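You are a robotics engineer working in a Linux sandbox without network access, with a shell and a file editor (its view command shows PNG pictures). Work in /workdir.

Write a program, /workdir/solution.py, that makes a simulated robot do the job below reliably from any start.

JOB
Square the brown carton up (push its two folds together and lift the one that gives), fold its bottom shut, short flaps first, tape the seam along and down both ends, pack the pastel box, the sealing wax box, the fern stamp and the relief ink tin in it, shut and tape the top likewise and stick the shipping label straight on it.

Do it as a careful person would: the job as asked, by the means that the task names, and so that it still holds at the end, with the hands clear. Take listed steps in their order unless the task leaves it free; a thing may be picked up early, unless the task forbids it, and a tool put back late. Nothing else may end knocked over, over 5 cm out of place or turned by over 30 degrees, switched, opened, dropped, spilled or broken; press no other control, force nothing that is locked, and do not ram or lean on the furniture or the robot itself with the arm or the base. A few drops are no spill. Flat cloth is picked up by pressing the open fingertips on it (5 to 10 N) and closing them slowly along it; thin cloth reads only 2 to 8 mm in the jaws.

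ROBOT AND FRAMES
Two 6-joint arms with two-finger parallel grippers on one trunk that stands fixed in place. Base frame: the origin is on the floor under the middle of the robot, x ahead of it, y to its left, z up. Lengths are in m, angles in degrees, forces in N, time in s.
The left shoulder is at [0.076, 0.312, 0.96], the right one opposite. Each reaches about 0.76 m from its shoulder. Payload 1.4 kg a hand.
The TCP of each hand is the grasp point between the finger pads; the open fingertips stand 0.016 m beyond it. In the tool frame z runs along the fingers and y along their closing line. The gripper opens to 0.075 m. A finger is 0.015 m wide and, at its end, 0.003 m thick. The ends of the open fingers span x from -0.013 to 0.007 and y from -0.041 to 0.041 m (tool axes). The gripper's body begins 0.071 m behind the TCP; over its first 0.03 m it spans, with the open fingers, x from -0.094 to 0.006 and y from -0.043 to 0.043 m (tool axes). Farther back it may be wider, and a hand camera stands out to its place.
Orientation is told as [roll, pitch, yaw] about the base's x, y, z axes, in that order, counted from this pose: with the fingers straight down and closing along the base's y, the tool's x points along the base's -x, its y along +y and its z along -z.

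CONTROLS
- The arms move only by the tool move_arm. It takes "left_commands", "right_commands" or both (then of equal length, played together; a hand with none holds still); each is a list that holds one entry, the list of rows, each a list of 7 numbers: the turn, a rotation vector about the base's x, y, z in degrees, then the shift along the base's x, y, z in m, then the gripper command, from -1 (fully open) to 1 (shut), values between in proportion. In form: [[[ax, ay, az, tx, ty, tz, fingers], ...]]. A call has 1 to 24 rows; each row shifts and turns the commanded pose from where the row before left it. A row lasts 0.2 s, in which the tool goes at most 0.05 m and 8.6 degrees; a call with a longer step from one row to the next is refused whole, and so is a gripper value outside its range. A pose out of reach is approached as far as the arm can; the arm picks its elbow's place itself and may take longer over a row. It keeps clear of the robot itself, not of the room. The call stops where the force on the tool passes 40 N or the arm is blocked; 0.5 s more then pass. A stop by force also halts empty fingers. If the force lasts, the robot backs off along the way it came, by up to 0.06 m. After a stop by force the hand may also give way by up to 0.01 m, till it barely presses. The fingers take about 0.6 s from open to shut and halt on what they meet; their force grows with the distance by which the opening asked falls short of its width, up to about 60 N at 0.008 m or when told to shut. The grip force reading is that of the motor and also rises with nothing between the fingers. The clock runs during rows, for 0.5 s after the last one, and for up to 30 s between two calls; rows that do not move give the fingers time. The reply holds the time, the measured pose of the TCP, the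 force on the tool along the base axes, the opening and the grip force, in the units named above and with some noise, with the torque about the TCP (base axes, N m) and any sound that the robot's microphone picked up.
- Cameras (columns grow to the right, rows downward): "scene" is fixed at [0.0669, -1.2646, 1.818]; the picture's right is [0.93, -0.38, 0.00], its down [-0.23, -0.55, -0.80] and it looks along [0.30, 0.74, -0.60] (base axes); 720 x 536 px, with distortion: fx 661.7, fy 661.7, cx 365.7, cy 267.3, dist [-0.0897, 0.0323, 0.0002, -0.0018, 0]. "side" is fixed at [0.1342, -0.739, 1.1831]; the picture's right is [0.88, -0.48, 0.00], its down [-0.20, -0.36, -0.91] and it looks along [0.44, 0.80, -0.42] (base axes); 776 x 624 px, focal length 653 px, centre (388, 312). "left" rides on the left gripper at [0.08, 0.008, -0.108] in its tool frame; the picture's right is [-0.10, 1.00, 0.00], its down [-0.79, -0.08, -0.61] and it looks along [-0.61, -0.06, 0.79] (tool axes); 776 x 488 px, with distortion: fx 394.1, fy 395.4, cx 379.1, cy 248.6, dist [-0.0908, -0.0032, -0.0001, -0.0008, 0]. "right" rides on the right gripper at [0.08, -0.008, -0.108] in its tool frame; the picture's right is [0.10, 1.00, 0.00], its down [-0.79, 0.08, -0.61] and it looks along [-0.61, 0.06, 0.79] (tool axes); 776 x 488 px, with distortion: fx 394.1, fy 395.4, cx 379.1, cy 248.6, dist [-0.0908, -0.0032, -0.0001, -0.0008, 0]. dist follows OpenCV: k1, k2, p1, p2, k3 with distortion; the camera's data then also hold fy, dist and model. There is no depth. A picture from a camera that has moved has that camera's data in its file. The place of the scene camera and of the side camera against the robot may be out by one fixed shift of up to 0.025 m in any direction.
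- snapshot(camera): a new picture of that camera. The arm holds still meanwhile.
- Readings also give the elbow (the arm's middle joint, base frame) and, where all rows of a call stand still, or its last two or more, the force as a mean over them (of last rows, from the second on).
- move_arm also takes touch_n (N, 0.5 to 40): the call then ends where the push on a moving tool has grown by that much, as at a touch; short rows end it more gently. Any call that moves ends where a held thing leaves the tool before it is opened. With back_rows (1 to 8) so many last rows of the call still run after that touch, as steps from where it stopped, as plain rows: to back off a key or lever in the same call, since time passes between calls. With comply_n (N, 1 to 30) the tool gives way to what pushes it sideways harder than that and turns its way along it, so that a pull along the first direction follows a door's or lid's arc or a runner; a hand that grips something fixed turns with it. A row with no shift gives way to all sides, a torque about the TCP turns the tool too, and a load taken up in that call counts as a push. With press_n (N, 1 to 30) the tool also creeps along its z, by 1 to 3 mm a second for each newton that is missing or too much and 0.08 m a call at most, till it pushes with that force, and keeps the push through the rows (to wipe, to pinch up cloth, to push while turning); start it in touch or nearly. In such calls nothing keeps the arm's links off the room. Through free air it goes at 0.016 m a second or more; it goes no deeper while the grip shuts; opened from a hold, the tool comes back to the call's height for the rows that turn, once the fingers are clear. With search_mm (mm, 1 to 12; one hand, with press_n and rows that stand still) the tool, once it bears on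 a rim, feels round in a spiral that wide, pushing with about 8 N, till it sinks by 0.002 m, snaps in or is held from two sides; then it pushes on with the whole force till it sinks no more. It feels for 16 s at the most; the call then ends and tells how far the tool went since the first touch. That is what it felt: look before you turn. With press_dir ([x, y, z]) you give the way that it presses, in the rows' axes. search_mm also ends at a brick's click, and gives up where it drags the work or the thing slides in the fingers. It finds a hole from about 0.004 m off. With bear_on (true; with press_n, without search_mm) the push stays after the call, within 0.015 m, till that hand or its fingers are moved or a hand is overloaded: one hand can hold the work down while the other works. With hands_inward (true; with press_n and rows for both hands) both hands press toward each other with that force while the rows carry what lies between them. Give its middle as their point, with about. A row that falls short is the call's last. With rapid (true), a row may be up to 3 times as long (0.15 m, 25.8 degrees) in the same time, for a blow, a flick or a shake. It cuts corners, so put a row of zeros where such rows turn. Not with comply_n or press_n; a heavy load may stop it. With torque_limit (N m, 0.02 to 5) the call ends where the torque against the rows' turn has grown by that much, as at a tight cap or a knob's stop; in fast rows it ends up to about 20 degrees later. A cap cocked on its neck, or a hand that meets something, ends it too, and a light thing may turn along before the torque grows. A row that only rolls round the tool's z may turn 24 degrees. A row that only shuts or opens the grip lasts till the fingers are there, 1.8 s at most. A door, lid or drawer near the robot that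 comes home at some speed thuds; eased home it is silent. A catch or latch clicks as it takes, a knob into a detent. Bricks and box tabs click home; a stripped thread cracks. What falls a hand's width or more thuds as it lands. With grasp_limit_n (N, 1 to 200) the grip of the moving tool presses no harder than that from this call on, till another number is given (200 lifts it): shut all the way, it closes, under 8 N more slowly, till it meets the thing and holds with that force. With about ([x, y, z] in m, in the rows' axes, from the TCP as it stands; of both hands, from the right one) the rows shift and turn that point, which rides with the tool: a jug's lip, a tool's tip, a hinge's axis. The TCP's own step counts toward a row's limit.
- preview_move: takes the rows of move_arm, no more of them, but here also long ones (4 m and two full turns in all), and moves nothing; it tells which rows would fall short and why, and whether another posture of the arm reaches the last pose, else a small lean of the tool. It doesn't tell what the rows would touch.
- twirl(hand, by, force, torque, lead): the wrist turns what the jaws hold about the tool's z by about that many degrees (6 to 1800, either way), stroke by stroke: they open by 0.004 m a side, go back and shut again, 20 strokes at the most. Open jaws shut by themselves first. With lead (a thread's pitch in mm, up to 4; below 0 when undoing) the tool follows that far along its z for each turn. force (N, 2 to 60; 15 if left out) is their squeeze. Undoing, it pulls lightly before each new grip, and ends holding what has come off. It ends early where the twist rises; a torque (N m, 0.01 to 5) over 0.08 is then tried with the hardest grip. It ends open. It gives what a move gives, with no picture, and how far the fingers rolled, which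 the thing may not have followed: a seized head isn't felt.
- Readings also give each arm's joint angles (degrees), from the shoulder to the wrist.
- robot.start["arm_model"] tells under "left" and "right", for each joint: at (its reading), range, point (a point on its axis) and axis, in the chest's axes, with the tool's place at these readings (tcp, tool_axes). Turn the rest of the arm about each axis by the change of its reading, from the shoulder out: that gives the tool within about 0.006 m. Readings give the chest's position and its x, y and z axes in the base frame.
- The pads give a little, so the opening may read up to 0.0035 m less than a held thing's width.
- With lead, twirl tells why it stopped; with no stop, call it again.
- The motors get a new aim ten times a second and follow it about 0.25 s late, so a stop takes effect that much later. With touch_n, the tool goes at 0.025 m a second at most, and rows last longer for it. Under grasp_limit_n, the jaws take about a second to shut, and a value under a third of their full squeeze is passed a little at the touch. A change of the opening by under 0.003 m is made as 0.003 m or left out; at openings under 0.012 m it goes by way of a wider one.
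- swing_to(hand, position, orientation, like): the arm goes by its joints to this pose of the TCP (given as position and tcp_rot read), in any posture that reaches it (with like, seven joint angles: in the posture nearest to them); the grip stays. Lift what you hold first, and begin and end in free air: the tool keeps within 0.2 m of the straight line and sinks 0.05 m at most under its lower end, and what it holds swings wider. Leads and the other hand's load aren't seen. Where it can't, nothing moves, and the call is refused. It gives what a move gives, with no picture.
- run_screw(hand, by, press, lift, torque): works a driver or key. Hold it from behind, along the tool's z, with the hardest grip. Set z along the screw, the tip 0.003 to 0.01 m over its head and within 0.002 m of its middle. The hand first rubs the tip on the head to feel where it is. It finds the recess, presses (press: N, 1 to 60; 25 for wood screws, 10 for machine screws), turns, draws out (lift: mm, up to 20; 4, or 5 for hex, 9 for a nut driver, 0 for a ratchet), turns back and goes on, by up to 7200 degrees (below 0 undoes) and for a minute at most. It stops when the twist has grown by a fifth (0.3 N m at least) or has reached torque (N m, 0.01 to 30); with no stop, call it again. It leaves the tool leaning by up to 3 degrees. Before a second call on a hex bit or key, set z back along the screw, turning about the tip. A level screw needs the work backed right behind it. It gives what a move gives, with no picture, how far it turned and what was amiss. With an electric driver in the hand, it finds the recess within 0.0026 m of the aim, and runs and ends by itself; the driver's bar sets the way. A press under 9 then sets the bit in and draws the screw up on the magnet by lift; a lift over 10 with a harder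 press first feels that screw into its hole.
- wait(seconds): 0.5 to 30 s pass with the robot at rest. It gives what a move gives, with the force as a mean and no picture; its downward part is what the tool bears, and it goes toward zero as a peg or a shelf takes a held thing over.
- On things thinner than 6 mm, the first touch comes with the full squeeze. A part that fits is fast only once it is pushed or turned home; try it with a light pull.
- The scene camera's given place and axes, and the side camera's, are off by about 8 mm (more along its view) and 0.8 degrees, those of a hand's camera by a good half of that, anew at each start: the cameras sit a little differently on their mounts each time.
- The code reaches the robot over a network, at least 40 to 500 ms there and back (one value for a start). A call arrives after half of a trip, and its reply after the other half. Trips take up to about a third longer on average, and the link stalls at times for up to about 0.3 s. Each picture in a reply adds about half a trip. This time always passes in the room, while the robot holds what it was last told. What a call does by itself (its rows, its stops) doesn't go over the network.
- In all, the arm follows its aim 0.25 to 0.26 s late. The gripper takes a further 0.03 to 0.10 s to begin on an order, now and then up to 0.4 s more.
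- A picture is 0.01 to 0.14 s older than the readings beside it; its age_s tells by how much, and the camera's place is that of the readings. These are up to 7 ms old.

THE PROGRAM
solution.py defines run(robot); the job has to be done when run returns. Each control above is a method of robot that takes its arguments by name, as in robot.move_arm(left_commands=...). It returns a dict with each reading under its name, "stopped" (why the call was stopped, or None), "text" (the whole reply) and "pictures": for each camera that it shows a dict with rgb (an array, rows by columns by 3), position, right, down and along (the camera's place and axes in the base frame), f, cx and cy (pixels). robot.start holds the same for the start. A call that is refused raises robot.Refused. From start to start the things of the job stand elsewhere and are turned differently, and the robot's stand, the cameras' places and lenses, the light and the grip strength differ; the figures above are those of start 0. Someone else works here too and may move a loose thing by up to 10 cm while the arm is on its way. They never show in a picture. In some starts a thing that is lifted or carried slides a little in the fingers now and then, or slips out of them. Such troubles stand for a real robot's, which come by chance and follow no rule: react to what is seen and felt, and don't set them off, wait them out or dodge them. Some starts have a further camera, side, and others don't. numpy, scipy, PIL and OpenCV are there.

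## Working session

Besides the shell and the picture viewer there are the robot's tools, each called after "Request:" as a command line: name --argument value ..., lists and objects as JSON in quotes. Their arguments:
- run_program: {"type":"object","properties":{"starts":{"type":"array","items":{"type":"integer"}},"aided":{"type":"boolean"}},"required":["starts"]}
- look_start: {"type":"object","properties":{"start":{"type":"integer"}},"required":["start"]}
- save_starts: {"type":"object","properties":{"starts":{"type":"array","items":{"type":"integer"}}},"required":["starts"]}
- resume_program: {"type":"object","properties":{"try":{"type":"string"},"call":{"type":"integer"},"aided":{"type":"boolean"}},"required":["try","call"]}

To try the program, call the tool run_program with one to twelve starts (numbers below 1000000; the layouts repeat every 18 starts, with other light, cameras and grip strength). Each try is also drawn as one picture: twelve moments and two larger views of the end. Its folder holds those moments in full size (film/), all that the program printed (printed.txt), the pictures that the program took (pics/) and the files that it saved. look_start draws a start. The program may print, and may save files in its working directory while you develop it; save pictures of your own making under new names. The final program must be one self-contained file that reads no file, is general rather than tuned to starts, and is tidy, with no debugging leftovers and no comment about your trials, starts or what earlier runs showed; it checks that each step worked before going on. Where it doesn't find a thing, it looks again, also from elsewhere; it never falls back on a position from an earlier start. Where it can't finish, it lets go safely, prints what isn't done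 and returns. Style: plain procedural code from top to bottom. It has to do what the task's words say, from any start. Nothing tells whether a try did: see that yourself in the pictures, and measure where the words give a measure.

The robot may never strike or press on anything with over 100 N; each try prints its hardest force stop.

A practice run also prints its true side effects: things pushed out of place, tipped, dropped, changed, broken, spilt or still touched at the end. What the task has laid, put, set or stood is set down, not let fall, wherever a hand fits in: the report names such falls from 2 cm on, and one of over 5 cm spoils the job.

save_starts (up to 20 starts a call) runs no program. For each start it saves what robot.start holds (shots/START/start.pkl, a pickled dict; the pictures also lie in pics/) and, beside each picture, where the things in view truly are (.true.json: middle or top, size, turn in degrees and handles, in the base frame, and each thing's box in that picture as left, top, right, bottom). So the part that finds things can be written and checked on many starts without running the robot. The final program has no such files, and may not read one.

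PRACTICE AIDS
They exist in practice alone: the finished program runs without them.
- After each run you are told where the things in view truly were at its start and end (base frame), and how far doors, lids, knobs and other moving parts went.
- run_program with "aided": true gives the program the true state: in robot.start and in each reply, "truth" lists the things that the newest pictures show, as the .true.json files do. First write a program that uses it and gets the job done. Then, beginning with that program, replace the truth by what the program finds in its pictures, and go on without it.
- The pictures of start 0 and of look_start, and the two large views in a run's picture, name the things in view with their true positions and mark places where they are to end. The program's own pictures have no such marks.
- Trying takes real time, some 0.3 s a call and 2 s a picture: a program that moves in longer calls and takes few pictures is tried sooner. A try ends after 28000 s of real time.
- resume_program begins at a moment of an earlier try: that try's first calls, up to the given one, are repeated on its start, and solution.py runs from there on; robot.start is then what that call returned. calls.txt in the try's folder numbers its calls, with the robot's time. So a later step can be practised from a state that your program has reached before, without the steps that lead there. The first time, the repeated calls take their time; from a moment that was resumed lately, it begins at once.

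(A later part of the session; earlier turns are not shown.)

View /workdir/view/b.jpg

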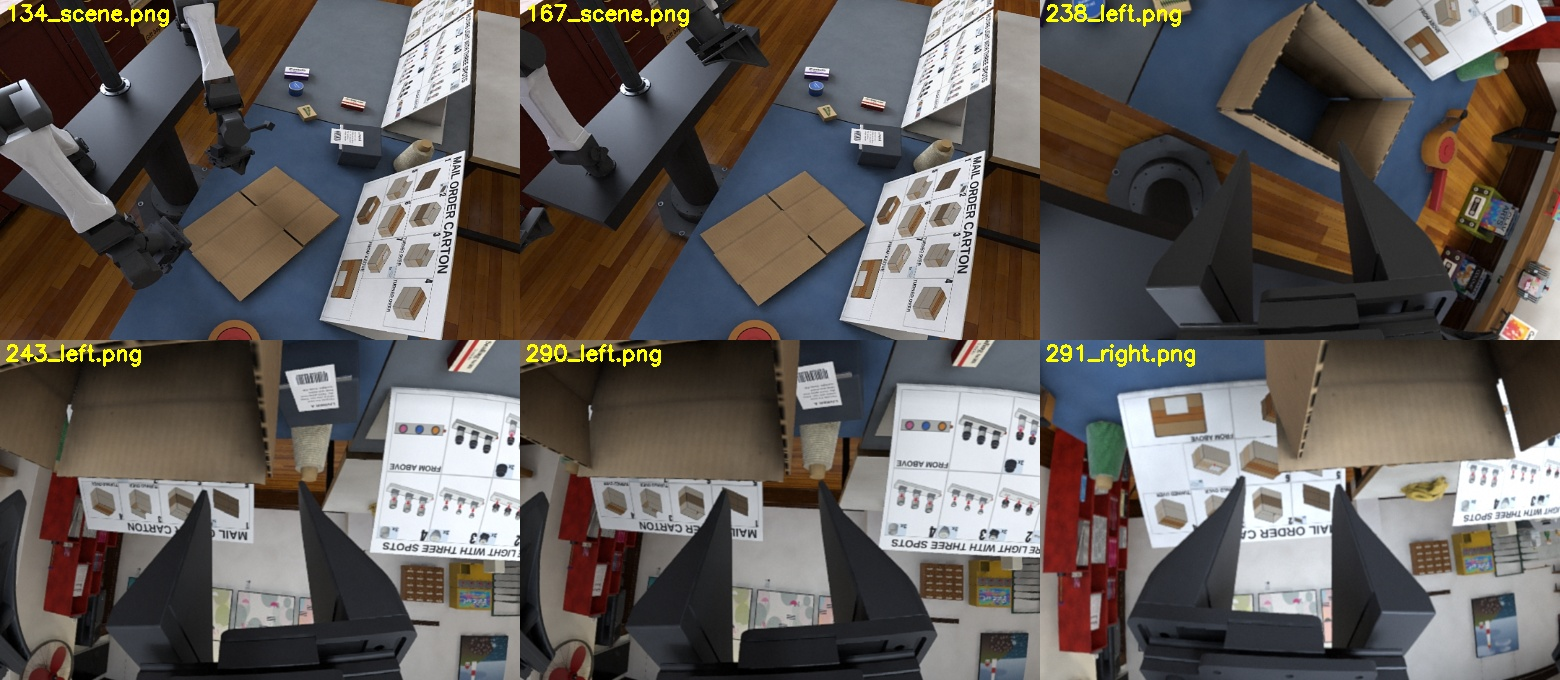

